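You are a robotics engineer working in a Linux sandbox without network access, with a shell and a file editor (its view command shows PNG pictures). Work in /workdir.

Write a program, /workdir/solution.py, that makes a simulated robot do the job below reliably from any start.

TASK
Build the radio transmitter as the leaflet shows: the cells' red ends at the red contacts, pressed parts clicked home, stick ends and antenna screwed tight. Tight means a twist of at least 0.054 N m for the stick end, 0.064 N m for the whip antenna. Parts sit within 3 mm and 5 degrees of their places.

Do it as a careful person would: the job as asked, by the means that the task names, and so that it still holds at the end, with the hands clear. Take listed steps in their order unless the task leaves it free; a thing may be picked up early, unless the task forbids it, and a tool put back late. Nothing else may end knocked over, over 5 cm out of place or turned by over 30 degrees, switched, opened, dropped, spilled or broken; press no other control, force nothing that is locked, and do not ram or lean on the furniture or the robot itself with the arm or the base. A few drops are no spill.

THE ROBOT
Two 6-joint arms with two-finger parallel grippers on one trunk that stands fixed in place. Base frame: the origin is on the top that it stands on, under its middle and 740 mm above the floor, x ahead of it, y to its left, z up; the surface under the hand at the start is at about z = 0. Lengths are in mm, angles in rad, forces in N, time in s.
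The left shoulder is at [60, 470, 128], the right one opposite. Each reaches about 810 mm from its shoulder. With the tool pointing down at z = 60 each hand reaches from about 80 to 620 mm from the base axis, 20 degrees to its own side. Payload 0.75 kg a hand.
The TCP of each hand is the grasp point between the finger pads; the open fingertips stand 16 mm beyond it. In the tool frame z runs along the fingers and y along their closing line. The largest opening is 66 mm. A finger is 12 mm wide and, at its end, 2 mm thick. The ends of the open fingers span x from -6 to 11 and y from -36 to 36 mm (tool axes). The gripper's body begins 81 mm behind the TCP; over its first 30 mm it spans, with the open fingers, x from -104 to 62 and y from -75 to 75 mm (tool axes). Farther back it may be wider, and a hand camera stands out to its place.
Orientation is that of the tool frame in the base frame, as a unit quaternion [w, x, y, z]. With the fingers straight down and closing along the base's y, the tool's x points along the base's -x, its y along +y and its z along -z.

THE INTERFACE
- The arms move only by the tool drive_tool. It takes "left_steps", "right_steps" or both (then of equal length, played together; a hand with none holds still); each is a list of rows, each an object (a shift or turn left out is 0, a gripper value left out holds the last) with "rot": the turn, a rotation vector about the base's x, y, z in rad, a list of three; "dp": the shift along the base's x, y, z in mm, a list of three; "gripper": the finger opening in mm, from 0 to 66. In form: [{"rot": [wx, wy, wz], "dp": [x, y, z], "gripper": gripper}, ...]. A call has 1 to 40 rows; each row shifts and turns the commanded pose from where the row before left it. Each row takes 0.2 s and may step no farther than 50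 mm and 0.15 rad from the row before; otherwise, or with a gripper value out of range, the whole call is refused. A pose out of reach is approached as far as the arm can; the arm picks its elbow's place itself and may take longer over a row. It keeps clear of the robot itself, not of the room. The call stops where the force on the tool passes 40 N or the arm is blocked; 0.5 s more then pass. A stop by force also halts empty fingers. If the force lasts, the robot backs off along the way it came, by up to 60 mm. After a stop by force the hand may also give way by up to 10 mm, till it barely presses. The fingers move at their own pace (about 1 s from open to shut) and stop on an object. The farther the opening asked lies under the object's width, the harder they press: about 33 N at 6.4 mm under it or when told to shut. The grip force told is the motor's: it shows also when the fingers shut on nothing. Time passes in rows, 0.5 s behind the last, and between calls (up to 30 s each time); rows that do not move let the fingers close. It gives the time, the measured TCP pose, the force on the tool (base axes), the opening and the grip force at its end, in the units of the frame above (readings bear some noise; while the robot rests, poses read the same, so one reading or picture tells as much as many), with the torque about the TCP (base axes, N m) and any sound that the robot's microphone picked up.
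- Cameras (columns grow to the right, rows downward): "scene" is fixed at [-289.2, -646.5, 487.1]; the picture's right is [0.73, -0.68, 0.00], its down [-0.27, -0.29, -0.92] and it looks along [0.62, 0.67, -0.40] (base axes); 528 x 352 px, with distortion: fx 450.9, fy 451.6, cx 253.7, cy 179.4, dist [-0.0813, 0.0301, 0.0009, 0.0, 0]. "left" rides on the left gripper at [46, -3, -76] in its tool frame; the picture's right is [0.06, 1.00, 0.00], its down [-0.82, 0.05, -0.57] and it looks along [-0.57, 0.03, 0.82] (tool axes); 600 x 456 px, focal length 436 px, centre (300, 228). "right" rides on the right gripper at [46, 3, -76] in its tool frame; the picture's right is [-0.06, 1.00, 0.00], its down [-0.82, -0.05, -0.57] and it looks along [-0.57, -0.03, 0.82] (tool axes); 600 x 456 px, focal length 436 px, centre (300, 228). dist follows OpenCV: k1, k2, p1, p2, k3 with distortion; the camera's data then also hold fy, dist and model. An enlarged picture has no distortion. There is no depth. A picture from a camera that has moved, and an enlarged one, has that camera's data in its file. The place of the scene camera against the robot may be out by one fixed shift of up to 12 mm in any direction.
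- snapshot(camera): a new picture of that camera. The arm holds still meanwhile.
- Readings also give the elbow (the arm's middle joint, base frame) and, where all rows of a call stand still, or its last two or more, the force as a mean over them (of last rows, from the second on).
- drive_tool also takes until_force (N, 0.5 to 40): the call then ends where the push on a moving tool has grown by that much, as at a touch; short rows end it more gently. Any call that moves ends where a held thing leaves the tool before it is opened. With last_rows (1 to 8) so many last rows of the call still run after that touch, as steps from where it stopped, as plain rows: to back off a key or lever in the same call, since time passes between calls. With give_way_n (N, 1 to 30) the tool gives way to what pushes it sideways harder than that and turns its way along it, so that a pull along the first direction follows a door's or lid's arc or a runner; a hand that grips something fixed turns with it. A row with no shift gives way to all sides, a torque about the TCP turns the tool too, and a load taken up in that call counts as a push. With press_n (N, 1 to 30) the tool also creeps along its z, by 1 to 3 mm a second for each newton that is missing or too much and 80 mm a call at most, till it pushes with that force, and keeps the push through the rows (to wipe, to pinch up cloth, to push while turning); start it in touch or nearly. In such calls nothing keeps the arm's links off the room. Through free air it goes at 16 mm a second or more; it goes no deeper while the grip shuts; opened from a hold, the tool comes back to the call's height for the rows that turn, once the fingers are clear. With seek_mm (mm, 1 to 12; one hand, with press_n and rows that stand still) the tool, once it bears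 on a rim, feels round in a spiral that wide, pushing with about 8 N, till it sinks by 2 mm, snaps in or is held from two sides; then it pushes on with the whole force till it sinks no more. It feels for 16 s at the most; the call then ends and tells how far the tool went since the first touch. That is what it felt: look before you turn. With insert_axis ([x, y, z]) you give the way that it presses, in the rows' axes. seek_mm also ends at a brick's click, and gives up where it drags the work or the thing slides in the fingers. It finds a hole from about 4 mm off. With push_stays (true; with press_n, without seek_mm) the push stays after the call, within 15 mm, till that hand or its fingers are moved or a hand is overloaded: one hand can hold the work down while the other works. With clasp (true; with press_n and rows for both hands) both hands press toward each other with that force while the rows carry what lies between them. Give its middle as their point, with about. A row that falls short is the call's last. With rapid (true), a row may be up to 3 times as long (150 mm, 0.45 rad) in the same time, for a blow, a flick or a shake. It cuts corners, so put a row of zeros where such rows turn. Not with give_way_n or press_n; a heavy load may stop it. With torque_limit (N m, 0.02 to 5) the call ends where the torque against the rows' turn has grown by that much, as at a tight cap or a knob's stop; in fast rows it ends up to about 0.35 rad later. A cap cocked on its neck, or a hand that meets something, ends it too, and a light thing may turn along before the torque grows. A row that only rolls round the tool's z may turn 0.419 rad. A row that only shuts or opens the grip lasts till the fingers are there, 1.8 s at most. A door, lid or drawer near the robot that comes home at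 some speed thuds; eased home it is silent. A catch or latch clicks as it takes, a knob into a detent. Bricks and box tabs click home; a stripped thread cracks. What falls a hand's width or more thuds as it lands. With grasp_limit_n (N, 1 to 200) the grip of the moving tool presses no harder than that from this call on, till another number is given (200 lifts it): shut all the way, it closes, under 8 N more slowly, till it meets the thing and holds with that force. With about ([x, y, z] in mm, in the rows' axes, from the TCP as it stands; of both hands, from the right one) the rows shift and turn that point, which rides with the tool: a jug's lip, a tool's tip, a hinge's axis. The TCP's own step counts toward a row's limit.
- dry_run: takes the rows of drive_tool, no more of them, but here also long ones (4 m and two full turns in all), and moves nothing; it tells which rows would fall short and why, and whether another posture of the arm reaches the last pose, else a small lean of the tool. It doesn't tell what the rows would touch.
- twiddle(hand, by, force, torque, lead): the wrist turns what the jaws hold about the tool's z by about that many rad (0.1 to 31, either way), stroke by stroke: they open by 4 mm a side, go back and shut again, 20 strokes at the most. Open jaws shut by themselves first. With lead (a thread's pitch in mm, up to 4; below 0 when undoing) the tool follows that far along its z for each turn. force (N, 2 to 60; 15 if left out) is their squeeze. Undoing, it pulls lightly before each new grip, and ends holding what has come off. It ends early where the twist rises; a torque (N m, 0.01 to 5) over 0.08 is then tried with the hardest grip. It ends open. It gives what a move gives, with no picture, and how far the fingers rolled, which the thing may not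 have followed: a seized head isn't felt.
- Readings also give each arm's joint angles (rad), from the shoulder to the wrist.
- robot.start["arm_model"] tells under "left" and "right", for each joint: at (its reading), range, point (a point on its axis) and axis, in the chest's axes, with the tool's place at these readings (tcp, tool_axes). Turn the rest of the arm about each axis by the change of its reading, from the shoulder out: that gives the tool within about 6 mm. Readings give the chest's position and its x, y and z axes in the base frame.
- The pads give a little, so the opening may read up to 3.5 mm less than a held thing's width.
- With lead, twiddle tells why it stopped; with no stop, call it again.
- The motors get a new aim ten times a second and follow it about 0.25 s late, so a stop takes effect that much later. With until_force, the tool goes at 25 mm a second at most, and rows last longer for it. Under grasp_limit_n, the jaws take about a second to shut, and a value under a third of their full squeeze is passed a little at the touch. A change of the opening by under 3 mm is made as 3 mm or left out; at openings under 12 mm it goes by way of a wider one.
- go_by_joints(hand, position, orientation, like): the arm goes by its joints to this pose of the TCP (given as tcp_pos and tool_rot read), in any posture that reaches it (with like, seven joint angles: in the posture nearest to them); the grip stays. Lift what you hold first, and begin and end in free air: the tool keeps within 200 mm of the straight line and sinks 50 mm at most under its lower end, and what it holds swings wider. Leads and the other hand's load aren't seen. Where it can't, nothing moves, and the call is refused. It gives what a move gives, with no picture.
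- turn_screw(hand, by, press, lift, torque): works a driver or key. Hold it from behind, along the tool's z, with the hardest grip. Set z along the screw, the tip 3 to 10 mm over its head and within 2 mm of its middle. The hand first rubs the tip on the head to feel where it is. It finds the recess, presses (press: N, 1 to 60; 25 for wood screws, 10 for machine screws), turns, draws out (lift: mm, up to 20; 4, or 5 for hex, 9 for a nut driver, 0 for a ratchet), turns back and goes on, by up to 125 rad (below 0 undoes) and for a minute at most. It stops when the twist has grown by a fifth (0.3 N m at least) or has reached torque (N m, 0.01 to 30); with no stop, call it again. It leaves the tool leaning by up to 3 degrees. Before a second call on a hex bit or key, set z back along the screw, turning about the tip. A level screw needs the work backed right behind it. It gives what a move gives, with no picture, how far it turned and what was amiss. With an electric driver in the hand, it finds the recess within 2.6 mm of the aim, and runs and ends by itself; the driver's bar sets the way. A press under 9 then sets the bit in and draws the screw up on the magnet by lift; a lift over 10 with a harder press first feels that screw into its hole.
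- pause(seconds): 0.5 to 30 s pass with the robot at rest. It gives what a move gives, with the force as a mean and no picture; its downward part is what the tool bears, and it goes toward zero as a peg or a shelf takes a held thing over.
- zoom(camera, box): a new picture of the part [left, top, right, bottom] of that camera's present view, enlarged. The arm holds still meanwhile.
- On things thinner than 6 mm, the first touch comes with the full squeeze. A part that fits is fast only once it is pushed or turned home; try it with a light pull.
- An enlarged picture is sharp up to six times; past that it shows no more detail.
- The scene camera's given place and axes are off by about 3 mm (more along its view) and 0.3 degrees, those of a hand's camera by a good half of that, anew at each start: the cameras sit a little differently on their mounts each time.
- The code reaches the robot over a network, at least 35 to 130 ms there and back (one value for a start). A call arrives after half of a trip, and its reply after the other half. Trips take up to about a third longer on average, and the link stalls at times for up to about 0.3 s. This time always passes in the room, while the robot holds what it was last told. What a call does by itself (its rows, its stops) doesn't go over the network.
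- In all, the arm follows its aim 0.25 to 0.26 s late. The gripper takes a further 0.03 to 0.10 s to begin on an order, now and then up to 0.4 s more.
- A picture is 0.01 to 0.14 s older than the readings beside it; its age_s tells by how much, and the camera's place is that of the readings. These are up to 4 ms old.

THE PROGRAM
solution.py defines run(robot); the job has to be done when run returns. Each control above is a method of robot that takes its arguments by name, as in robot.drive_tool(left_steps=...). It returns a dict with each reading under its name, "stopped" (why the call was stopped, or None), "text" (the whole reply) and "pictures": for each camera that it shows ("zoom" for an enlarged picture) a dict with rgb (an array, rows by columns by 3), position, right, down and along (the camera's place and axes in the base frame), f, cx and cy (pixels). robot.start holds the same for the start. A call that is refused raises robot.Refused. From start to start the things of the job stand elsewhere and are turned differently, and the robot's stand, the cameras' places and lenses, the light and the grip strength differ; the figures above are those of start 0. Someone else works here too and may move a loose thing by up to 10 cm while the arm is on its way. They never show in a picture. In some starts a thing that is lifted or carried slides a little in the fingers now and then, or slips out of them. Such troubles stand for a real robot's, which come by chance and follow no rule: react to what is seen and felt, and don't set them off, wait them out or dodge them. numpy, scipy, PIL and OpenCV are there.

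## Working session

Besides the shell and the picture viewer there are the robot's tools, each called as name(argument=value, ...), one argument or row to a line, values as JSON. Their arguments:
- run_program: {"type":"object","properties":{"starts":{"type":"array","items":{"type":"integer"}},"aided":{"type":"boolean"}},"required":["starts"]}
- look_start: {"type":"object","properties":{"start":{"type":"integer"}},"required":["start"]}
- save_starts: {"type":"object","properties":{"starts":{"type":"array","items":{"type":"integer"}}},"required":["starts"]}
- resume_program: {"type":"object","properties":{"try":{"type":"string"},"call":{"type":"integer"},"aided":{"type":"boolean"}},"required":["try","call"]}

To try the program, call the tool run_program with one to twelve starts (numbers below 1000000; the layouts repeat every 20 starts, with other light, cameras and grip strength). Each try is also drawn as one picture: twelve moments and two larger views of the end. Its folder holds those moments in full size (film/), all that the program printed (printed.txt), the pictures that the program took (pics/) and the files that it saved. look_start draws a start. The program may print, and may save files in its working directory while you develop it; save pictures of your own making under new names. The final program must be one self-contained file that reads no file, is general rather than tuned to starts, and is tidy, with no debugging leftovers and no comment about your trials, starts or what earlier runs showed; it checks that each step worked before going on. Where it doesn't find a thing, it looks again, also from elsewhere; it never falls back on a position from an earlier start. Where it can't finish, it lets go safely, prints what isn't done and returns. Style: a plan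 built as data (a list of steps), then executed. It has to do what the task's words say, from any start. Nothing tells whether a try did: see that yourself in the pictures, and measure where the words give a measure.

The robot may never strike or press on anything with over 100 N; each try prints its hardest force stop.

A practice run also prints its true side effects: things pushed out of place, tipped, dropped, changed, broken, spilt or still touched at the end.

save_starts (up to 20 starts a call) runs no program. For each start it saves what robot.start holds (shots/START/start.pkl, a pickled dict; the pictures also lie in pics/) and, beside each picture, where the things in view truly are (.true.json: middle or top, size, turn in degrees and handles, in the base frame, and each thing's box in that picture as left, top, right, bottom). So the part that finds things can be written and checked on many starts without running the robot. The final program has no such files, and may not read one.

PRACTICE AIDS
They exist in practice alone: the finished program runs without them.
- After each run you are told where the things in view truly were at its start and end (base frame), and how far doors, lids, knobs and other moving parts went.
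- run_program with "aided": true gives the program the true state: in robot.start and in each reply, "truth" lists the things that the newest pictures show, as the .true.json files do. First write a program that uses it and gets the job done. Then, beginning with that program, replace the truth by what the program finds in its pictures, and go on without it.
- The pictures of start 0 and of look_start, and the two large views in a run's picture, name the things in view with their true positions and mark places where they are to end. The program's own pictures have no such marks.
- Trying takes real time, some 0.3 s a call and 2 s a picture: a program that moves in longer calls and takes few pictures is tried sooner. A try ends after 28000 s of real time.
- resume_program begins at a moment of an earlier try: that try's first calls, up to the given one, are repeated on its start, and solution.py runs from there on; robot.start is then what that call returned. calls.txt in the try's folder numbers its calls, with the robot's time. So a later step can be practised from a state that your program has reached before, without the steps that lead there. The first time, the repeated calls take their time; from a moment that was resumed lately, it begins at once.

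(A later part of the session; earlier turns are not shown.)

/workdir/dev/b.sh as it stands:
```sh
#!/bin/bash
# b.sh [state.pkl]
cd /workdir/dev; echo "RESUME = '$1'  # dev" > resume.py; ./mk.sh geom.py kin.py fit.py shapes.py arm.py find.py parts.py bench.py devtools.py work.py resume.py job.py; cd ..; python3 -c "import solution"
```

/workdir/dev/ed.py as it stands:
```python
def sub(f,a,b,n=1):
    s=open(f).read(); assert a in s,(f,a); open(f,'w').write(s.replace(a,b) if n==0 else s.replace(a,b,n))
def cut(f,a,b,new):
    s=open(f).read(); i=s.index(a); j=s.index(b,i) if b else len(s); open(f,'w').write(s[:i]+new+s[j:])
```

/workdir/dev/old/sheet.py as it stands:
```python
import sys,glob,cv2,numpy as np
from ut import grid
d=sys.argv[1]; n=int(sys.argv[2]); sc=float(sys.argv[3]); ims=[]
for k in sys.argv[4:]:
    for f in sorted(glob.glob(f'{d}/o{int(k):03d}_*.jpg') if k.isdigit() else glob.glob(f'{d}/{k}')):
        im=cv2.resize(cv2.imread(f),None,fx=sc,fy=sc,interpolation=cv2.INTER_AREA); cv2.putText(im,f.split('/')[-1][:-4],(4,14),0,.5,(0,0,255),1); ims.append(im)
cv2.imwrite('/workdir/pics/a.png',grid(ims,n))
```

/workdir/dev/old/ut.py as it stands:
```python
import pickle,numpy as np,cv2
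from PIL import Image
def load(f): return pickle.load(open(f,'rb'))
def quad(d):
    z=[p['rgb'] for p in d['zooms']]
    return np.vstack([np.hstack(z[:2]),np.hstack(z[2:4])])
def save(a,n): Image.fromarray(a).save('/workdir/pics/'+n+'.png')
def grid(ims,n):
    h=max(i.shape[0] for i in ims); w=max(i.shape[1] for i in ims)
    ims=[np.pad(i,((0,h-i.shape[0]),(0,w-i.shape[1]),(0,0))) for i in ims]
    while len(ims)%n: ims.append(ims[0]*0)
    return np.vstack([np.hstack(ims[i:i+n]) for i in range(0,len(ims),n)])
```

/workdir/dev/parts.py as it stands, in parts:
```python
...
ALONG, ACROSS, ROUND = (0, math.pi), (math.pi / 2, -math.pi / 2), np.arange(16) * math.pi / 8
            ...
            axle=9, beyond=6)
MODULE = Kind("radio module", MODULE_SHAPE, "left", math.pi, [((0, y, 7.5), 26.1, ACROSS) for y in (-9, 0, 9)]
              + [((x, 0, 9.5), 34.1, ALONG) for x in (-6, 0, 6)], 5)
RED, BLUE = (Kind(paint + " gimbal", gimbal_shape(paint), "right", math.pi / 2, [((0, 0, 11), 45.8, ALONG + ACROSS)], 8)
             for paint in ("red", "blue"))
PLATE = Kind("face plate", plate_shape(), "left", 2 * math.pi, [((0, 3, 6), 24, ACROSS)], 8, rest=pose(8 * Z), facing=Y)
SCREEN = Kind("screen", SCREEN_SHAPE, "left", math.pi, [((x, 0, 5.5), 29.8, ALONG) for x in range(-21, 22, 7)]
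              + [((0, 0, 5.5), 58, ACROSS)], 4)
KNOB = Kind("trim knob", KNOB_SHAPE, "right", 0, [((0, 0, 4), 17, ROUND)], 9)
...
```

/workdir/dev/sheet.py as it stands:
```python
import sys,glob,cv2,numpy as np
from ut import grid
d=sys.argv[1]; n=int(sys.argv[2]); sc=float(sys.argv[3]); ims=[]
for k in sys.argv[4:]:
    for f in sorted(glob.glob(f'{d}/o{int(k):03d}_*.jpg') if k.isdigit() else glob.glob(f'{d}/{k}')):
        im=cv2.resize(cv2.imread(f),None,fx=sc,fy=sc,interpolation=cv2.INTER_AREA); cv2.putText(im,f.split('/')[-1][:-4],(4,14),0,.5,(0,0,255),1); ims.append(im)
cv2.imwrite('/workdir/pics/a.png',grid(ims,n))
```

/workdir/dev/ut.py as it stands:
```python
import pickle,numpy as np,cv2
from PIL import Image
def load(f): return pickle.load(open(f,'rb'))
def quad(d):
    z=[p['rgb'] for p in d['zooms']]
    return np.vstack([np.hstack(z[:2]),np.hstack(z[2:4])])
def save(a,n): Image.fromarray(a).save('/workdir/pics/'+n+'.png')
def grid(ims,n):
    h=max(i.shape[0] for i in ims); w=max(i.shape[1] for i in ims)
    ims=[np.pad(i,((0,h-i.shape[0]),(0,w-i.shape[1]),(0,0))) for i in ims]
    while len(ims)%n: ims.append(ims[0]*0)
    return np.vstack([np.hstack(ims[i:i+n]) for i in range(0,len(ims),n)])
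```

View /workdir/pics/a.png

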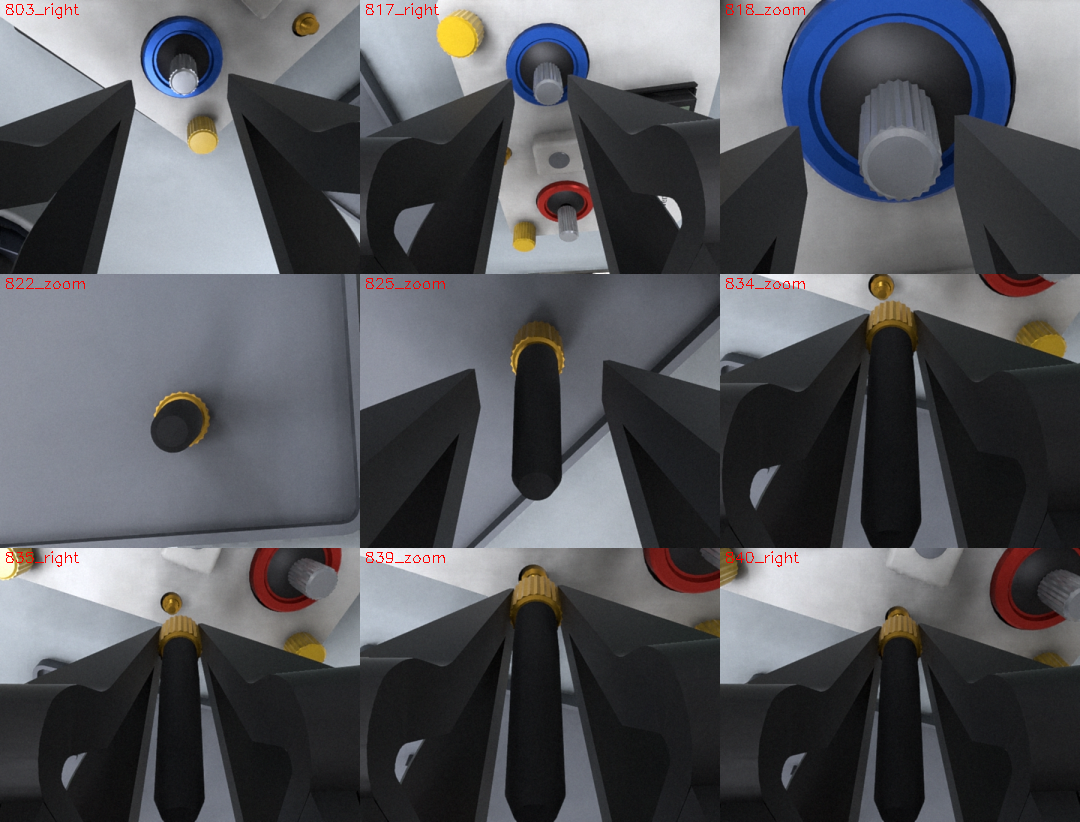

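```bash
cd /workdir; python3 - <<'P'
import glob,re,collections,numpy as np
D=collections.defaultdict(list)
for f in sorted(glob.glob('runs/0[4-5]*/log.txt')):
    L=open(f).read().splitlines(); step=''
    for i,l in enumerate(L):
        if l.startswith('====='): step=l[6:].split(' real')[0].replace('first ','').replace('second ','').replace('red ','').replace('blue ',''); seq=[]
        if l.startswith('choose'): w=l.split()[2]
        if l.startswith('in hand'): z=re.findall(r'\[([^]]*)\]',l)[1].split()[2]; seq=[]
        if l.lstrip().startswith('press '): seq.append((float(l.split()[1]),float(l.split()[2]),l.split()[-1]))
        if l.startswith('pressed'):
            D[step,w].append((float(z)-16,float(l.split()[1]),max([s[0] for s in seq]+[0])))
for k,v in sorted(D.items()):
    v=np.array(v); p=lambda a:np.percentile(a,[0,10,50,90,100]).round(1)
    print(k,len(v),'tip',p(v[:,0]),'end',p(v[:,1]),'tip at end',p(v[:,0]+v[:,1]),'N',p(v[:,2]))
P
```

```text
('cell', '17.7') 80 tip [-0.7  0.8  2.8  4.4  5.6] end [-6.9 -0.9  0.1  1.4  2.7] tip at end [-4.1  0.1  3.   4.8  7.9] N [ 1.   5.3  6.7  9.5 21.3]
('face plate', '24') 42 tip [3.2 4.1 4.9 6.  9.8] end [-0.9 -0.2  0.6  1.1  7.4] tip at end [ 3.6  4.4  5.5  9.6 10.8] N [ 8.3 16.8 19.  20.8 25.8]
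('gimbal', '45.8') 87 tip [ 7.6  8.6  9.5 10.7 12.9] end [-1.1 -0.9 -0.5  4.   8.3] tip at end [ 7.8  8.6  9.3 14.  20.9] N [ 8.2 11.3 13.  13.8 14.2]
('radio module', '26.1') 20 tip [4.6 4.9 5.8 6.6 7.7] end [-1.5 -1.  -0.7  0.2  3.8] tip at end [3.6 3.8 5.1 7.  9.6] N [ 7.1  9.  11.9 13.8 14.6]
('radio module', '34.1') 21 tip [ 5.9  7.4  8.1 12.7 12.9] end [-2.4 -2.  -1.3 -0.8  1.2] tip at end [ 5.2  5.9  7.1 10.2 11.9] N [ 7.7  9.1 12.2 16.1 19.1]
('screen', '29.8') 11 tip [3.4 3.5 3.7 4.4 4.5] end [-1.  -0.9 -0.3 -0.2  0. ] tip at end [2.6 3.1 3.5 3.7 3.9] N [11.5 12.7 14.6 17.1 17.2]
('screen', '58') 29 tip [2.6 3.5 4.4 5.2 7.9] end [-1.2 -1.  -0.7 -0.   0.5] tip at end [3.  3.1 3.7 4.4 6.9] N [10.1 13.5 15.7 20.7 28.3]
('stick end', '12') 81 tip [ 4.6  5.6  6.6  7.8 11.1] end [-2.6  0.2  0.9  1.9  5.5] tip at end [ 5.2  6.3  7.6  8.9 12.1] N [7.  7.3 8.2 8.8 9.1]
('trim knob', '17') 81 tip [1.4 2.1 3.  4.3 7.3] end [-1.7 -1.  -0.3  0.4  7.4] tip at end [0.6 1.8 2.8 4.7 9.8] N [ 4.9  7.9 10.2 13.  15.4]
('whip antenna', '15.3') 38 tip [0.5 0.8 2.1 3.  4.1] end [0.2 1.2 1.9 2.3 2.6] tip at end [1.9 2.4 3.7 5.  6. ] N [7.1 7.5 8.4 9.2 9.3]
```

```bash
cd /workdir/dev; python3 - <<'P'
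from ed import *
sub('parts.py','((0, y, 7.5), 26.1, ACROSS)','((0, y, 9), 26.1, ACROSS)')
sub('parts.py','((x, 0, 9.5), 34.1, ALONG)','((x, 0, 10), 34.1, ALONG)')
sub('parts.py','((0, 0, 11), 45.8','((0, 0, 11.5), 45.8')
sub('parts.py','((x, 0, 5.5), 29.8','((x, 0, 7.3), 29.8')
sub('parts.py','((0, 0, 5.5), 58','((0, 0, 7.3), 58')
P
cp ../solution.py old3/final_053.py
cat > ../solution.py <<'P'
import numpy as np
from scipy.spatial.transform import Rotation
def run(robot):
    r = robot.start
    print(r["text"])
    R = Rotation.from_quat(np.roll(r["left_tool_rot"], -1)).as_matrix()
    def go(rows, **k):
        r = robot.drive_tool(left_steps=rows, **k)
        print(r["left_tcp_pos"], r["left_contact_force"], r["left_torque"], r["left_width"], r["stopped"])
        return r
    go([{}, {}])
    go([{"dp": [0, 0, -5]}] * 8, until_force=6)
    robot.snapshot(camera="left")
    y = R[:, 1]
    about = list(R @ np.array([3, 0, 16.]))
    for sign in (1, -1, -1, 1):
        go([{"rot": list(y * 0.05 * sign)}] * 5 + [{}], about=about)
    go([{"dp": [0, 0, 7]}] * 5 + [{}] * 2)
    robot.snapshot(camera="left")
    robot.snapshot(camera="scene")
P
```

```text
(no output)
```

resume_program(
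  try="053_start101",
  call=422,
)

```text
start 101: the program ran to its end; ended at 500 s after 10 calls; force stops 0; side effects: kr face is still touched; picture: runs/054_start101/film.png
truly, at the start (base frame, mm): transmitter case middle [235.0, -2.0, 22.0], turned -127.0 degrees; red gimbal middle [364.0, -188.0, 28.0], turned -91.0 degrees; blue gimbal middle [362.0, -268.0, 28.0], turned -91.0 degrees; face plate middle [300.0, 261.0, 19.0], turned -85.0 degrees; screen middle [183.0, 295.0, 12.0], turned -85.0 degrees; radio module middle [206.0, 190.0, 14.0], turned -130.0 degrees; stick end middle [294.0, -174.0, 16.0], turned -91.0 degrees; trim knob middle [275.0, -312.0, 13.0], turned -26.0 degrees; round cell middle [191.0, -277.0, 15.0], turned -80.0 degrees; stick end middle [262.0, -207.0, 12.0], turned 73.0 degrees; trim knob middle [431.0, -348.0, 8.0], turned 24.0 degrees; round cell middle [208.0, -353.0, 18.0], turned 31.0 degrees; whip antenna middle [361.0, -334.0, 40.0], turned -91.0 degrees; gimbal tray middle [293.0, -252.0, 8.0], turned -91.0 degrees; transmitter leaflet middle [537.0, -95.0, 133.0], turned -88.0 degrees; face plate tray middle [265.0, 257.0, 7.0], turned -85.0 degrees
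truly, at the end (base frame, mm): transmitter case middle [250.0, -15.0, 34.0], turned -179.0 degrees; red gimbal middle [302.0, -33.0, 33.0], turned 1.0 degrees; blue gimbal middle [203.0, -36.0, 47.0], turned 1.0 degrees; face plate middle [252.0, -15.0, 48.0], turned -178.0 degrees; screen middle [252.0, 21.0, 53.0], turned 2.0 degrees; stick end middle [294.0, -174.0, 16.0], turned -91.0 degrees; trim knob middle [275.0, -312.0, 13.0], turned -26.0 degrees; stick end middle [263.0, -204.0, 11.0], turned 75.0 degrees; trim knob middle [431.0, -348.0, 8.0], turned 24.0 degrees; whip antenna middle [361.0, -334.0, 40.0], turned -91.0 degrees; face plate tray middle [265.0, 257.0, 7.0], turned -85.0 degrees; gimbal tray middle [293.0, -252.0, 8.0], turned -91.0 degrees; transmitter leaflet middle [537.0, -95.0, 133.0], turned -88.0 degrees
time: 487.0
left_tcp_pos: [258.8, 33.7, 67.8]
left_tool_rot: [-0.009, 0.714, -0.699, -0.032]
left_contact_force: [2.6, -2.0, -7.9]
left_torque: [-0.25, -0.34, 0.26]
left_width: 64.2
left_finger_force: 0.2
left_joint angles: [1.141, 0.543, 0.0, 1.323, 0.005, 1.342, 2.731]
left_elbow: [145.8, 283.0, 354.0]
right_tcp_pos: [260.2, -438.4, 208.5]
right_tool_rot: [0.023, -0.024, 0.999, 0.0]
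right_contact_force: [-1.0, -0.1, -0.6]
right_torque: [0.03, -0.03, 0.04]
right_width: 51.9
right_finger_force: 0.1
right_joint angles: [0.164, -0.55, 0.0, 2.143, -0.007, 1.504, 0.117]
right_elbow: [-45.1, -486.9, 415.1]
left joints allow a turn about the tool's z of: [5.76, -0.349]
chest position: [0.1, -0.0, 127.9]
chest axes: [[1.0, 0.0, 0.0], [0.0, 1.0, 0.0], [0.0, 0.0, 1.0]]
[258.9, 33.6, 68.6] [1.5, -3.5, -8.7] [-0.23, -0.3, 0.01] 64.2 None
[257.6, 30.3, 54.4] [-2.3, 4.2, -3.3] [-0.32, -0.18, 0.0] 64.3 stopped in row 8 (left hand): the force on the tool changed by as much as was asked; the commanded pose now lies on the row's line, as far along as the tool got
[257.9, 39.7, 54.8] [0.2, 3.1, 9.2] [1.14, 0.34, -0.17] 64.8 None
[255.8, 30.0, 56.2] [-2.9, 7.0, -2.0] [-0.46, -0.17, -0.14] 64.3 None
[256.1, 21.0, 66.3] [-2.5, 6.0, 6.0] [-0.66, -0.03, -0.44] 64.6 None
[254.1, 29.2, 54.5] [1.2, -5.1, 5.9] [0.29, 0.26, 0.33] 64.7 None
[258.0, 32.8, 71.8] [1.7, -4.1, -9.7] [-0.23, -0.23, 0.04] 64.2 None
```

```bash
cd /workdir; dev/b.sh; tail -30 solution.py | cut -c1-150
```

```text
def carry_out(builder, step, refusal):
    """Does one step, again after a trouble. False if it can't be done."""
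    for attempt in range(TRIES):
        try:
            if attempt and step is not CLEAR_HANDS:
                builder.regroup(thorough=attempt > 1)
            step.action(builder, **step.details)
            return True
        except (Trouble, refusal, ValueError, cv2.error) as trouble:
            print("%s: %s" % (step.name, trouble))
            note("TROUBLE", step.name, trouble, "" if isinstance(trouble, Trouble) else traceback.format_exc())  # dev
    return False


def run(robot):
    robot = Counted(robot); LOG.append(open("log.txt", "w")); t0, c0 = time.time(), time.process_time()  # dev
    if RESUME: robot.start = dict(robot.start, pictures=pickle.load(open("/workdir/shots/0/start.pkl", "rb"))["pictures"])  # dev
    builder, todo = Builder(robot), list(PLAN)
    if RESUME: builder, more = load_state(robot, RESUME); todo = PLAN[more["n"]:]  # dev
    def mark(): note("=====", todo[0].name if todo else "clear", "real", round(time.time() - t0), "cpu", round(time.process_time() - c0), "sim", robot
    mark()  # dev
    while todo and carry_out(builder, todo[0], robot.Refused):
        todo.pop(0)
        mark()  # dev
    if not carry_out(builder, CLEAR_HANDS, robot.Refused):
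        todo.append(CLEAR_HANDS)
    print("not done: " + ", ".join(step.name for step in todo) if todo else "the transmitter is built")
    note("===== end real", round(time.time() - t0), "cpu", round(time.process_time() - c0), "sim", robot.t)  # dev
```

run_program(
  starts=[105,106,107,108,109,110,111,112,113,121],
)

```text
start 105: the program ran to its end; ended at 856 s after 692 calls; force stops 0; side effects: none; picture: runs/055_start105/film.png
truly, at the start (base frame, mm): transmitter case middle [286.0, 13.0, 22.0], turned 88.0 degrees; red gimbal middle [240.0, -171.0, 28.0], turned 101.0 degrees; blue gimbal middle [313.0, -167.0, 28.0], turned 108.0 degrees; face plate middle [354.0, 318.0, 19.0], turned 95.0 degrees; screen middle [191.0, 285.0, 12.0], turned -118.0 degrees; radio module middle [268.0, 182.0, 14.0], turned 3.0 degrees; stick end middle [252.0, -268.0, 12.0], turned 120.0 degrees; trim knob middle [383.0, -209.0, 13.0], turned 41.0 degrees; round cell middle [170.0, -202.0, 9.0], turned -180.0 degrees; stick end middle [300.0, -285.0, 12.0], turned -114.0 degrees; trim knob middle [168.0, -336.0, 8.0], turned 150.0 degrees; round cell middle [170.0, -281.0, 9.0], turned -164.0 degrees; whip antenna middle [399.0, -174.0, 40.0], turned 0.0 degrees; transmitter leaflet middle [562.0, 17.0, 133.0], turned -87.0 degrees; face plate tray middle [280.0, 256.0, 7.0], turned -84.0 degrees; gimbal tray middle [319.0, -244.0, 8.0], turned 0.0 degrees
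truly, at the end (base frame, mm): transmitter case middle [243.0, -29.0, 22.0], turned 179.0 degrees; red gimbal middle [293.0, -50.0, 28.0], turned 89.0 degrees; blue gimbal middle [186.0, -37.0, 33.0], turned -145.0 degrees; face plate middle [354.0, 319.0, 19.0], turned 94.0 degrees; screen middle [191.0, 288.0, 12.0], turned -118.0 degrees; radio module middle [242.0, -45.0, 15.0], turned -1.0 degrees; stick end middle [250.0, -266.0, 11.0], turned 133.0 degrees; trim knob middle [383.0, -209.0, 13.0], turned 41.0 degrees; round cell middle [285.0, 8.0, 20.0], turned 178.0 degrees; stick end middle [298.0, -286.0, 11.0], turned -149.0 degrees; trim knob middle [168.0, -336.0, 8.0], turned 150.0 degrees; round cell middle [201.0, 9.0, 19.0], turned 179.0 degrees; whip antenna middle [399.0, -174.0, 40.0], turned 0.0 degrees; face plate tray middle [280.0, 258.0, 7.0], turned -85.0 degrees; gimbal tray middle [319.0, -244.0, 8.0], turned 0.0 degrees
second cell: the cell slipped out of the fingers
blue gimbal: the blue gimbal slipped out of the fingers
blue gimbal: the blue gimbal is not to be seen
blue gimbal: the blue gimbal is not to be seen
blue gimbal: the blue gimbal is not to be seen
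blue gimbal: the blue gimbal is not to be seen
blue gimbal: the blue gimbal is not to be seen
not done: blue gimbal, face plate, screen, first trim knob, second trim knob, first stick end, second stick end, whip antenna

start 106: the program ran to its end; ended at 1109 s after 936 calls; force stops 0; side effects: none; picture: runs/055_start106/film.png
truly, at the start (base frame, mm): transmitter case middle [342.0, 9.0, 22.0], turned -104.0 degrees; red gimbal middle [362.0, -174.0, 28.0], turned -88.0 degrees; blue gimbal middle [315.0, -329.0, 28.0], turned -89.0 degrees; face plate middle [357.0, 364.0, 20.0], turned -96.0 degrees; screen middle [240.0, 323.0, 12.0], turned -90.0 degrees; radio module middle [282.0, 197.0, 14.0], turned -23.0 degrees; stick end middle [319.0, -163.0, 11.0], turned -95.0 degrees; trim knob middle [162.0, -359.0, 8.0], turned -98.0 degrees; round cell middle [191.0, -191.0, 18.0], turned -169.0 degrees; stick end middle [335.0, -254.0, 11.0], turned 151.0 degrees; trim knob middle [394.0, -372.0, 8.0], turned -38.0 degrees; round cell middle [238.0, -332.0, 14.0], turned 30.0 degrees; whip antenna middle [366.0, -319.0, 40.0], turned -89.0 degrees; transmitter leaflet middle [566.0, 62.0, 133.0], turned -88.0 degrees; gimbal tray middle [294.0, -241.0, 8.0], turned -88.0 degrees; face plate tray middle [318.0, 277.0, 7.0], turned -90.0 degrees
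truly, at the end (base frame, mm): transmitter case middle [254.0, -27.0, 22.0], turned 179.0 degrees; red gimbal middle [304.0, -48.0, 28.0], turned 89.0 degrees; blue gimbal middle [204.0, -47.0, 28.0], turned 0.0 degrees; face plate middle [254.0, -27.0, 36.0], turned 179.0 degrees; screen middle [254.0, 9.0, 39.0], turned -1.0 degrees; stick end middle [304.0, -48.0, 52.0], turned 112.0 degrees; trim knob middle [179.0, -80.0, 43.0], turned -115.0 degrees; stick end middle [204.0, -47.0, 52.0], turned -23.0 degrees; trim knob middle [327.0, -82.0, 43.0], turned -175.0 degrees; whip antenna middle [253.0, -81.0, 71.0], turned -172.0 degrees; face plate tray middle [318.0, 277.0, 7.0], turned -90.0 degrees; gimbal tray middle [291.0, -242.0, 8.0], turned -90.0 degrees
second trim knob: the trim knob doesn't enter its seat
the transmitter is built

start 107: the program ran to its end; ended at 1018 s after 863 calls; force stops 0; side effects: none; picture: runs/055_start107/film.png
truly, at the start (base frame, mm): transmitter case middle [298.0, 8.0, 22.0], turned 177.0 degrees; red gimbal middle [392.0, -164.0, 28.0], turned 91.0 degrees; blue gimbal middle [411.0, -242.0, 28.0], turned -178.0 degrees; face plate middle [308.0, 299.0, 19.0], turned -76.0 degrees; screen middle [187.0, 316.0, 12.0], turned -76.0 degrees; radio module middle [211.0, 224.0, 14.0], turned -76.0 degrees; stick end middle [290.0, -112.0, 6.0], turned 102.0 degrees; trim knob middle [418.0, -290.0, 13.0], turned 84.0 degrees; round cell middle [168.0, -146.0, 9.0], turned 60.0 degrees; stick end middle [348.0, -160.0, 11.0], turned 3.0 degrees; trim knob middle [384.0, -373.0, 8.0], turned -125.0 degrees; round cell middle [225.0, -312.0, 14.0], turned -81.0 degrees; whip antenna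 middle [390.0, -325.0, 40.0], turned -90.0 degrees; transmitter leaflet middle [561.0, 2.0, 133.0], turned -91.0 degrees; face plate tray middle [273.0, 291.0, 7.0], turned -76.0 degrees; gimbal tray middle [320.0, -245.0, 8.0], turned -90.0 degrees
truly, at the end (base frame, mm): transmitter case middle [252.0, -16.0, 22.0], turned 178.0 degrees; red gimbal middle [302.0, -37.0, 28.0], turned 88.0 degrees; blue gimbal middle [201.0, -35.0, 28.0], turned -2.0 degrees; face plate middle [252.0, -16.0, 36.0], turned 179.0 degrees; screen middle [253.0, 20.0, 39.0], turned -1.0 degrees; stick end middle [201.0, -35.0, 52.0], turned 22.0 degrees; trim knob middle [324.0, -72.0, 43.0], turned 80.0 degrees; stick end middle [302.0, -37.0, 52.0], turned 156.0 degrees; trim knob middle [176.0, -68.0, 43.0], turned -77.0 degrees; whip antenna middle [250.0, -70.0, 71.0], turned 175.0 degrees; face plate tray middle [273.0, 291.0, 7.0], turned -76.0 degrees; gimbal tray middle [317.0, -246.0, 8.0], turned -91.0 degrees
the transmitter is built

start 108: the program ran to its end; ended at 1080 s after 878 calls; force stops 0; side effects: none; picture: runs/055_start108/film.png
truly, at the start (base frame, mm): transmitter case middle [265.0, 18.0, 22.0], turned -73.0 degrees; red gimbal middle [370.0, -179.0, 28.0], turned -90.0 degrees; blue gimbal middle [377.0, -250.0, 28.0], turned -139.0 degrees; face plate middle [352.0, 331.0, 20.0], turned 161.0 degrees; screen middle [198.0, 319.0, 12.0], turned -115.0 degrees; radio module middle [217.0, 202.0, 14.0], turned 55.0 degrees; stick end middle [228.0, -117.0, 6.0], turned 97.0 degrees; trim knob middle [203.0, -157.0, 13.0], turned 14.0 degrees; round cell middle [227.0, -193.0, 19.0], turned -90.0 degrees; stick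 end middle [258.0, -231.0, 12.0], turned -120.0 degrees; trim knob middle [270.0, -187.0, 13.0], turned 10.0 degrees; round cell middle [108.0, -266.0, 9.0], turned 90.0 degrees; whip antenna middle [370.0, -325.0, 40.0], turned -90.0 degrees; gimbal tray middle [300.0, -245.0, 8.0], turned -90.0 degrees; transmitter leaflet middle [549.0, -79.0, 133.0], turned -90.0 degrees; face plate tray middle [284.0, 278.0, 7.0], turned -98.0 degrees
truly, at the end (base frame, mm): transmitter case middle [261.0, -22.0, 22.0], turned 180.0 degrees; red gimbal middle [310.0, -42.0, 28.0], turned 0.0 degrees; blue gimbal middle [211.0, -41.0, 28.0], turned 89.0 degrees; face plate middle [261.0, -22.0, 36.0], turned 180.0 degrees; screen middle [261.0, 14.0, 39.0], turned -1.0 degrees; stick end middle [310.0, -42.0, 52.0], turned -47.0 degrees; trim knob middle [186.0, -75.0, 43.0], turned 13.0 degrees; stick end middle [211.0, -41.0, 52.0], turned 178.0 degrees; trim knob middle [334.0, -76.0, 43.0], turned -14.0 degrees; whip antenna middle [260.0, -76.0, 71.0], turned 178.0 degrees; face plate tray middle [284.0, 278.0, 7.0], turned -98.0 degrees; gimbal tray middle [297.0, -247.0, 8.0], turned -91.0 degrees
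second cell: the cell has slid too far in the fingers
the transmitter is built

start 109: the program ran to its end; ended at 1129 s after 934 calls; force stops 0; side effects: none; picture: runs/055_start109/film.png
truly, at the start (base frame, mm): transmitter case middle [307.0, -17.0, 22.0], turned -5.0 degrees; red gimbal middle [371.0, -166.0, 28.0], turned -78.0 degrees; blue gimbal middle [388.0, -244.0, 28.0], turned -78.0 degrees; face plate middle [310.0, 242.0, 19.0], turned -110.0 degrees; screen middle [208.0, 302.0, 12.0], turned -107.0 degrees; radio module middle [184.0, 240.0, 14.0], turned -1.0 degrees; stick end middle [307.0, -118.0, 6.0], turned -79.0 degrees; round cell middle [171.0, -213.0, 9.0], turned -70.0 degrees; stick end middle [324.0, -235.0, 12.0], turned -132.0 degrees; trim knob middle [315.0, -185.0, 13.0], turned 142.0 degrees; round cell middle [174.0, -346.0, 9.0], turned 120.0 degrees; whip antenna middle [403.0, -309.0, 40.0], turned -78.0 degrees; transmitter leaflet middle [575.0, 10.0, 133.0], turned -89.0 degrees; gimbal tray middle [317.0, -246.0, 8.0], turned -78.0 degrees; face plate tray middle [270.0, 237.0, 7.0], turned -107.0 degrees
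truly, at the end (base frame, mm): transmitter case middle [251.0, -17.0, 22.0], turned -180.0 degrees; red gimbal middle [301.0, -37.0, 28.0], turned 91.0 degrees; blue gimbal middle [201.0, -38.0, 28.0], turned -179.0 degrees; face plate middle [251.0, -17.0, 36.0], turned -179.0 degrees; screen middle [250.0, 19.0, 39.0], turned 1.0 degrees; stick end middle [201.0, -38.0, 52.0], turned -22.0 degrees; trim knob middle [325.0, -71.0, 43.0], turned 137.0 degrees; stick end middle [301.0, -37.0, 52.0], turned -45.0 degrees; trim knob middle [177.0, -72.0, 43.0], turned -149.0 degrees; whip antenna middle [251.0, -71.0, 71.0], turned -164.0 degrees; face plate tray middle [270.0, 237.0, 7.0], turned -107.0 degrees; gimbal tray middle [313.0, -247.0, 8.0], turned -79.0 degrees
blue gimbal: the blue gimbal has moved
the transmitter is built

start 110: the program ran to its end; ended at 1090 s after 849 calls; force stops 0; side effects: none; picture: runs/055_start110/film.png
truly, at the start (base frame, mm): transmitter case middle [246.0, 11.0, 22.0], turned -85.0 degrees; red gimbal middle [333.0, -194.0, 28.0], turned 165.0 degrees; blue gimbal middle [320.0, -259.0, 28.0], turned -90.0 degrees; face plate middle [285.0, 254.0, 19.0], turned -96.0 degrees; screen middle [176.0, 311.0, 12.0], turned -96.0 degrees; radio module middle [173.0, 182.0, 14.0], turned -60.0 degrees; stick end middle [250.0, -167.0, 16.0], turned -90.0 degrees; trim knob middle [313.0, -373.0, 8.0], turned 116.0 degrees; round cell middle [219.0, -115.0, 9.0], turned -1.0 degrees; stick end middle [250.0, -215.0, 16.0], turned -90.0 degrees; trim knob middle [350.0, -316.0, 13.0], turned -5.0 degrees; round cell middle [155.0, -263.0, 14.0], turned -93.0 degrees; whip antenna middle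 [320.0, -325.0, 40.0], turned -90.0 degrees; transmitter leaflet middle [502.0, 4.0, 133.0], turned -89.0 degrees; gimbal tray middle [250.0, -245.0, 8.0], turned -90.0 degrees; face plate tray middle [249.0, 258.0, 7.0], turned -96.0 degrees
truly, at the end (base frame, mm): transmitter case middle [238.0, -5.0, 22.0], turned 92.0 degrees; red gimbal middle [219.0, -55.0, 28.0], turned -88.0 degrees; blue gimbal middle [217.0, 45.0, 28.0], turned -179.0 degrees; face plate middle [238.0, -5.0, 36.0], turned 92.0 degrees; screen middle [274.0, -3.0, 39.0], turned -88.0 degrees; stick end middle [217.0, 45.0, 52.0], turned -44.0 degrees; trim knob middle [186.0, -80.0, 43.0], turned -180.0 degrees; stick end middle [219.0, -55.0, 52.0], turned -20.0 degrees; trim knob middle [182.0, 68.0, 43.0], turned -7.0 degrees; whip antenna middle [184.0, -6.0, 71.0], turned 15.0 degrees; face plate tray middle [249.0, 258.0, 7.0], turned -96.0 degrees; gimbal tray middle [243.0, -252.0, 8.0], turned -90.0 degrees
the transmitter is built

start 111: the program ran to its end; ended at 975 s after 835 calls; force stops 0; side effects: none; picture: runs/055_start111/film.png
truly, at the start (base frame, mm): transmitter case middle [273.0, 84.0, 22.0], turned 29.0 degrees; red gimbal middle [411.0, -154.0, 28.0], turned -91.0 degrees; blue gimbal middle [409.0, -234.0, 28.0], turned -91.0 degrees; face plate middle [387.0, 331.0, 19.0], turned -100.0 degrees; screen middle [279.0, 363.0, 12.0], turned -154.0 degrees; radio module middle [276.0, 278.0, 14.0], turned -89.0 degrees; stick end middle [342.0, -140.0, 16.0], turned -91.0 degrees; trim knob middle [294.0, -172.0, 13.0], turned -118.0 degrees; round cell middle [241.0, -120.0, 18.0], turned -7.0 degrees; stick end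 middle [348.0, -218.0, 11.0], turned 11.0 degrees; trim knob middle [333.0, -180.0, 13.0], turned 6.0 degrees; round cell middle [299.0, -212.0, 15.0], turned 159.0 degrees; whip antenna middle [408.0, -300.0, 40.0], turned -91.0 degrees; gimbal tray middle [340.0, -218.0, 8.0], turned -91.0 degrees; transmitter leaflet middle [619.0, 40.0, 133.0], turned -88.0 degrees; face plate tray middle [352.0, 337.0, 7.0], turned -100.0 degrees
truly, at the end (base frame, mm): transmitter case middle [250.0, -17.0, 22.0], turned 179.0 degrees; red gimbal middle [299.0, -38.0, 28.0], turned 180.0 degrees; blue gimbal middle [199.0, -36.0, 28.0], turned 90.0 degrees; face plate middle [250.0, -17.0, 36.0], turned 178.0 degrees; screen middle [251.0, 19.0, 39.0], turned 178.0 degrees; stick end middle [199.0, -36.0, 52.0], turned 42.0 degrees; trim knob middle [322.0, -73.0, 43.0], turned -141.0 degrees; trim knob middle [174.0, -69.0, 43.0], turned -130.0 degrees; whip antenna middle [248.0, -71.0, 71.0], turned -178.0 degrees; face plate tray middle [352.0, 337.0, 7.0], turned -100.0 degrees; gimbal tray middle [335.0, -223.0, 8.0], turned -92.0 degrees
the transmitter is built

start 112: the program ran to its end; ended at 987 s after 799 calls; force stops 0; side effects: none; picture: runs/055_start112/film.png
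truly, at the start (base frame, mm): transmitter case middle [385.0, 53.0, 22.0], turned -112.0 degrees; red gimbal middle [427.0, -151.0, 28.0], turned -93.0 degrees; blue gimbal middle [430.0, -213.0, 28.0], turned -89.0 degrees; face plate middle [410.0, 312.0, 19.0], turned -88.0 degrees; screen middle [295.0, 353.0, 12.0], turned -88.0 degrees; radio module middle [300.0, 258.0, 14.0], turned -88.0 degrees; stick end middle [358.0, -122.0, 16.0], turned -89.0 degrees; trim knob middle [399.0, -260.0, 13.0], turned 106.0 degrees; round cell middle [256.0, -99.0, 18.0], turned -28.0 degrees; stick end middle [359.0, -170.0, 16.0], turned -89.0 degrees; trim knob middle [269.0, -269.0, 13.0], turned 123.0 degrees; round cell middle [291.0, -190.0, 17.0], turned -76.0 degrees; whip antenna middle [431.0, -279.0, 40.0], turned -89.0 degrees; gimbal tray middle [359.0, -200.0, 8.0], turned -89.0 degrees; face plate tray middle [374.0, 311.0, 7.0], turned -88.0 degrees; transmitter leaflet middle [624.0, 90.0, 133.0], turned -90.0 degrees
truly, at the end (base frame, mm): transmitter case middle [245.0, -7.0, 22.0], turned -179.0 degrees; red gimbal middle [295.0, -26.0, 28.0], turned -90.0 degrees; blue gimbal middle [195.0, -27.0, 28.0], turned 92.0 degrees; face plate middle [245.0, -7.0, 36.0], turned -179.0 degrees; screen middle [244.0, 29.0, 39.0], turned 1.0 degrees; stick end middle [195.0, -27.0, 52.0], turned -17.0 degrees; trim knob middle [320.0, -59.0, 43.0], turned 15.0 degrees; stick end middle [295.0, -26.0, 52.0], turned -43.0 degrees; trim knob middle [172.0, -62.0, 43.0], turned -56.0 degrees; whip antenna middle [246.0, -61.0, 71.0], turned -178.0 degrees; face plate tray middle [374.0, 311.0, 7.0], turned -88.0 degrees; gimbal tray middle [351.0, -209.0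, 8.0], turned -87.0 degrees
the transmitter is built

start 113: the program ran to its end; ended at 1058 s after 858 calls; force stops 0; side effects: none; picture: runs/055_start113/film.png
truly, at the start (base frame, mm): transmitter case middle [348.0, 36.0, 22.0], turned 0.0 degrees; red gimbal middle [380.0, -206.0, 28.0], turned -105.0 degrees; blue gimbal middle [336.0, -282.0, 28.0], turned -79.0 degrees; face plate middle [338.0, 321.0, 20.0], turned 75.0 degrees; screen middle [196.0, 327.0, 12.0], turned 98.0 degrees; radio module middle [213.0, 219.0, 14.0], turned -92.0 degrees; stick end middle [354.0, -116.0, 6.0], turned -64.0 degrees; trim knob middle [431.0, -286.0, 8.0], turned -99.0 degrees; round cell middle [161.0, -144.0, 9.0], turned 133.0 degrees; stick end middle [273.0, -214.0, 11.0], turned 135.0 degrees; trim knob middle [339.0, -170.0, 13.0], turned 102.0 degrees; round cell middle [212.0, -283.0, 19.0], turned -105.0 degrees; whip antenna middle [343.0, -347.0, 40.0], turned -105.0 degrees; face plate tray middle [291.0, 266.0, 7.0], turned -92.0 degrees; transmitter leaflet middle [560.0, 21.0, 133.0], turned -89.0 degrees; gimbal tray middle [296.0, -252.0, 8.0], turned -105.0 degrees
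truly, at the end (base frame, mm): transmitter case middle [254.0, -18.0, 22.0], turned -178.0 degrees; red gimbal middle [304.0, -36.0, 28.0], turned 3.0 degrees; blue gimbal middle [204.0, -39.0, 28.0], turned 3.0 degrees; face plate middle [254.0, -18.0, 36.0], turned -178.0 degrees; screen middle [252.0, 18.0, 39.0], turned -178.0 degrees; stick end middle [204.0, -39.0, 52.0], turned -20.0 degrees; trim knob middle [329.0, -70.0, 43.0], turned -106.0 degrees; stick end middle [304.0, -36.0, 52.0], turned -43.0 degrees; trim knob middle [181.0, -74.0, 43.0], turned -117.0 degrees; whip antenna middle [255.0, -72.0, 71.0], turned -111.0 degrees; face plate tray middle [288.0, 267.0, 7.0], turned -92.0 degrees; gimbal tray middle [292.0, -253.0, 8.0], turned -106.0 degrees
the transmitter is built

start 121: the program ran to its end; ended at 977 s after 832 calls; force stops 0; side effects: none; picture: runs/055_start121/film.png
truly, at the start (base frame, mm): transmitter case middle [235.0, -2.0, 22.0], turned -127.0 degrees; red gimbal middle [364.0, -188.0, 28.0], turned -91.0 degrees; blue gimbal middle [362.0, -268.0, 28.0], turned -91.0 degrees; face plate middle [300.0, 261.0, 19.0], turned -85.0 degrees; screen middle [183.0, 295.0, 12.0], turned -85.0 degrees; radio module middle [206.0, 190.0, 14.0], turned -130.0 degrees; stick end middle [294.0, -174.0, 16.0], turned -91.0 degrees; trim knob middle [275.0, -312.0, 13.0], turned -26.0 degrees; round cell middle [191.0, -277.0, 15.0], turned -80.0 degrees; stick end middle [262.0, -207.0, 12.0], turned 73.0 degrees; trim knob middle [431.0, -348.0, 8.0], turned 24.0 degrees; round cell middle [208.0, -353.0, 18.0], turned 31.0 degrees; whip antenna middle [361.0, -334.0, 40.0], turned -91.0 degrees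; transmitter leaflet middle [537.0, -95.0, 133.0], turned -88.0 degrees; gimbal tray middle [293.0, -252.0, 8.0], turned -91.0 degrees; face plate tray middle [265.0, 257.0, 7.0], turned -85.0 degrees
truly, at the end (base frame, mm): transmitter case middle [261.0, -19.0, 22.0], turned -180.0 degrees; red gimbal middle [311.0, -39.0, 28.0], turned 0.0 degrees; blue gimbal middle [211.0, -40.0, 28.0], turned -1.0 degrees; face plate middle [261.0, -19.0, 36.0], turned -180.0 degrees; screen middle [260.0, 17.0, 39.0], turned 0.0 degrees; stick end middle [211.0, -40.0, 52.0], turned 42.0 degrees; trim knob middle [187.0, -74.0, 43.0], turned 44.0 degrees; stick end middle [311.0, -39.0, 52.0], turned 157.0 degrees; trim knob middle [335.0, -73.0, 43.0], turned 113.0 degrees; whip antenna middle [261.0, -73.0, 71.0], turned -99.0 degrees; face plate tray middle [265.0, 257.0, 7.0], turned -85.0 degrees; gimbal tray middle [289.0, -256.0, 8.0], turned -92.0 degrees
the transmitter is built
```

```bash
cd /workdir; awk '/===== blue gimbal/,0' runs/055_start105/log.txt | cut -c1-230 | head -70
```

```text
===== blue gimbal real 422 cpu 32 sim 333.4 MB 304
STATE 7 call 289
candidates 0.0 [(np.float64(0.41), 0.0, array([ 315., -163.]))]
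inspect blue gimbal 0.0 [ 315.32 -163.07    3.  ] [ 0.85  0.03  0.85  0.79 -0.    0.79] 0.85 234 [ 312.77 -164.83    3.95] [ 0.06  0.13 18.32]
      pic 36
   painted [1.   0.87]
choose 0.33 45.8 [ 0.   -6.87 26.26] [-0.    0.97  0.25] [-0. -1.  0.] pick alone 0.35
hover [7. 7.] 0.82 321 [-0.21  0.12  0.43  0.3   0.19 -0.03] [ 312.57 -164.71    4.38] [ 0.38  0.27 18.29]
      pic 37
   down 15 [-0.32  2.07 -0.46 -0.22  0.18  0.27] [-0.4  1.5  4.1] 1.1
   down 5 [-0.04  1.1  -0.14 -0.24  0.19  0.38] [1.7 0.7 2.9] 0.0
   down 0 [ 0.12  0.17 -0.22 -0.21  0.14  0.31] [0.9 1.9 3. ] 0.1
gripped 44.9 45.8 [2.8 2.3 7.6]
   SAID right stopped in row 6 (right hand): the held thing left the tool; the commanded pose is now the measured one
TROUBLE blue gimbal the blue gimbal slipped out of the fingers 
case? right 0.5 0.71 310 [241.58 -28.08   0.29] 179.67
case? right 0.52 0.71 310 [241.73 -27.93   0.26] 179.7
candidates 12.0 [(np.float64(0.29), 0.0, array([206., -36.])), (np.float64(0.27), 0.0, array([175., -20.])), (np.float64(0.26), 0.0, array([184., -47.]))]
inspect blue gimbal 0.0 [206.24 -36.36  15.  ] [0.2  0.21 0.13 0.16 0.1  0.06 0.12 0.16 0.08 0.1  0.08 0.17] 0.21 48 [182.78 -47.85  13.99] [0.   0.   9.99]
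      pic 38
inspect blue gimbal 0.0 [174.74 -19.86  15.  ] [0.08 0.22 0.23 0.06 0.24 0.18 0.06 0.06 0.12 0.06 0.15 0.1 ] 0.24 72 [172.31 -20.85  18.57] [ 1.02  0.56 -0.42]
      pic 39
inspect blue gimbal 0.0 [183.74 -46.86  15.  ] [0.2  0.22 0.21 0.16 0.19 0.19 0.12 0.17 0.11 0.11 0.17 0.1 ] 0.22 53 [182.94 -49.53  14.26] [-0.    0.01 -0.29]
      pic 40
candidates 0.0 [(np.float64(0.24), 0.0, array([ 117., -439.])), (np.float64(0.22), 0.0, array([ 102., -430.]))]
inspect blue gimbal 0.0 [ 116.62 -439.07    3.  ] [ 0.06  0.01  0.01  0.02 -0.   -0.    0.    0.09  0.02  0.01  0.02  0.01] 0.09 29 [ 137.93 -441.62    2.9 ] [-0.01  0.02  0.62]
      pic 41
inspect blue gimbal 0.0 [ 101.62 -430.07    3.  ] [ 0.05  0.02  0.    0.01  0.04 -0.01  0.01  0.01  0.    0.01  0.    0.02] 0.05 21 [ 137.13 -441.32    3.21] [0.   0.01 0.63]
      pic 42
case? right 0.5 0.7 302 [241.91 -27.87   0.1 ] 179.7
candidates 12.0 [(np.float64(0.23), 0.0, array([167., -56.])), (np.float64(0.22), 0.0, array([167.,   7.])), (np.float64(0.2), 0.0, array([175., -36.]))]
inspect blue gimbal 0.0 [167.16 -55.71  15.  ] [0.22 0.1  0.09 0.18 0.02 0.04 0.09 0.12 0.13 0.13 0.06 0.06] 0.22 61 [171.28 -22.5   13.7 ] [ 0.02 -0.06 -0.3 ]
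      pic 43
inspect blue gimbal 0.0 [167.16   7.29  15.  ] [0.2  0.05 0.06 0.15 0.04 0.04 0.08 0.15 0.12 0.17 0.11 0.03] 0.2 48 [180.35 -17.29  14.59] [ 0.   -0.01 -2.14]
      pic 44
inspect blue gimbal 0.0 [174.66 -36.21  15.  ] [0.27 0.06 0.17 0.21 0.04 0.1  0.18 0.15 0.13 0.16 0.06 0.05] 0.27 66 [172.3  -21.76  14.89] [-0.01 -0.   -0.35]
      pic 45
candidates 0.0 [(np.float64(0.22), 0.0, array([  88., -421.])), (np.float64(0.19), 0.0, array([ 407., -179.])), (np.float64(0.16), 0.0, array([ 394., -182.]))]
inspect blue gimbal 0.0 [  88.25 -420.66    3.  ] [ 0.07  0.06  0.    0.05  0.03 -0.    0.01  0.01  0.    0.    0.01  0.02] 0.07 27 [ 118.59 -418.48    3.01] [ 0.   -0.   45.73]
      pic 46
inspect blue gimbal 0.0 [ 407.28 -179.14    3.  ] [0.13 0.11 0.1  0.06 0.05 0.06 0.05 0.06 0.06 0.04 0.02 0.03] 0.13 36 [ 417.08 -151.13    3.2 ] [-0.01 -0.02 -0.59]
      pic 47
inspect blue gimbal 0.0 [ 393.78 -182.14    3.  ] [ 0.15  0.23  0.01  0.08  0.17 -0.01  0.01  0.03  0.05  0.02  0.04  0.06] 0.23 57 [ 409.56 -151.01    2.96] [-0.03  0.    0.57]
      pic 48
case? right 0.49 0.72 313 [241.97 -27.65   0.35] 179.68
candidates 12.0 [(np.float64(0.21), 0.0, array([309.,  11.])), (np.float64(0.2), 0.0, array([175.,  24.])), (np.float64(0.2), 0.0, array([318.,  21.]))]
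inspect blue gimbal 0.0 [308.74  10.61  15.  ] [0.05 0.05 0.17 0.06 0.03 0.18 0.04 0.06 0.01 0.03 0.08 0.02] 0.25 100 [307.35   7.59  39.05] [-4.28  0.98 -0.44]
      pic 49
inspect blue gimbal 0.0 [175.24  24.11  15.  ] [0.24 0.09 0.08 0.19 0.04 0.06 0.12 0.13 0.12 0.2  0.07 0.04] 0.24 53 [172.17 -25.76  14.26] [ 0.01 -0.03 -0.33]
      pic 50
inspect blue gimbal 0.0 [317.74  21.11  15.  ] [0.13 0.1  0.04 0.13 0.07 0.06 0.14 0.12 0.18 0.11 0.07 0.08] 0.18 37 [310.91 -30.04  14.45] [ 0.01 -0.04 86.33]
      pic 51
candidates 0.0 [(np.float64(0.15), 0.0, array([ 117., -439.])), (np.float64(0.15), 0.0, array([  89., -420.])), (np.float64(0.15), 0.0, array([ 44., -29.])), (np.float64(0.14), 0.0, array([ 105., -430.]))]
inspect blue gimbal 0.0 [ 117.09 -439.33    3.  ] [ 0.07  0.01  0.01  0.03 -0.   -0.    0.01  0.07  0.01  0.02  0.01  0.01] 0.07 27 [ 137.8  -441.83    3.16] [-0.01  0.02  0.53]
      pic 52
inspect blue gimbal 0.0 [  88.59 -419.83    3.  ] [ 0.03  0.06  0.    0.01  0.03 -0.    0.    0.03  0.01  0.04  0.02  0.01] 0.06 25 [  88.96 -393.39    3.4 ] [-0.   -0.    0.59]
      pic 53
inspect blue gimbal 0.0 [ 44.36 -29.22   3.  ] [0.1  0.06 0.03 0.05 0.05 0.01 0.07 0.1  0.08 0.13 0.07 0.09] 0.14 45 [ 1.28 -7.2  15.83] [ 1.81 -0.79  6.87]
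      pic 54
inspect blue gimbal 0.0 [ 105.09 -430.33    3.  ] [ 0.09  0.11  0.    0.06  0.06 -0.    0.01  0.01  0.03  0.01  0.01  0.01] 0.11 33 [ 127.52 -426.5     2.27] [-0.01  0.03 45.62]
      pic 55
TROUBLE blue gimbal the blue gimbal is not to be seen 
case? right 0.51 0.7 303 [241.7  -28.04   0.23] 179.66
case? right 0.5 0.67 293 [241.72 -27.89   0.18] 179.68
candidates 12.0 [(np.float64(0.2), 0.0, array([314., -77.])), (np.float64(0.2), 0.0, array([308., -21.])), (np.float64(0.19), 0.0, array([206., -20.]))]
inspect blue gimbal 0.0 [314.23 -76.84  15.  ] [0.11 0.2  0.15 0.05 0.16 0.11 0.06 0.07 0.1  0.07 0.24 0.24] 0.24 61 [307.99 -50.65  15.77] [-0.02  0.04 19.43]
      pic 56
inspect blue gimbal 0.0 [308.23 -21.34  15.  ] [0.11 0.25 0.22 0.09 0.18 0.21 0.06 0.07 0.06 0.09 0.12 0.12] 0.25 61 [310.98  10.02  15.12] [ 0.02 -0.02 -0.41]
      pic 57
inspect blue gimbal 0.0 [206.23 -19.84  15.  ] [0.27 0.17 0.13 0.21 0.11 0.11 0.13 0.17 0.17 0.12 0.12 0.23] 0.27 65 [196.13 -43.49  15.15] [-0.07  0.    0.01]
```

```bash
cd /workdir/dev; python3 sheet.py ../runs/055_start105 3 0.7 38 39 40 45 57 58; grep -h "slipped out" ../runs/0[3-5]*/printed.txt | sort | uniq -c
```

```text
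      2 blue gimbal: the blue gimbal slipped out of the fingers
      2 face plate: the face plate slipped out of the fingers
      2 first cell: the cell slipped out of the fingers
      1 first stick end: the stick end slipped out of the fingers
      1 screen: the screen slipped out of the fingers
      2 second cell: the cell slipped out of the fingers
      2 second stick end: the stick end slipped out of the fingers
      2 set the case within reach: the case slipped out of the fingers
      3 whip antenna: the whip antenna slipped out of the fingers
```

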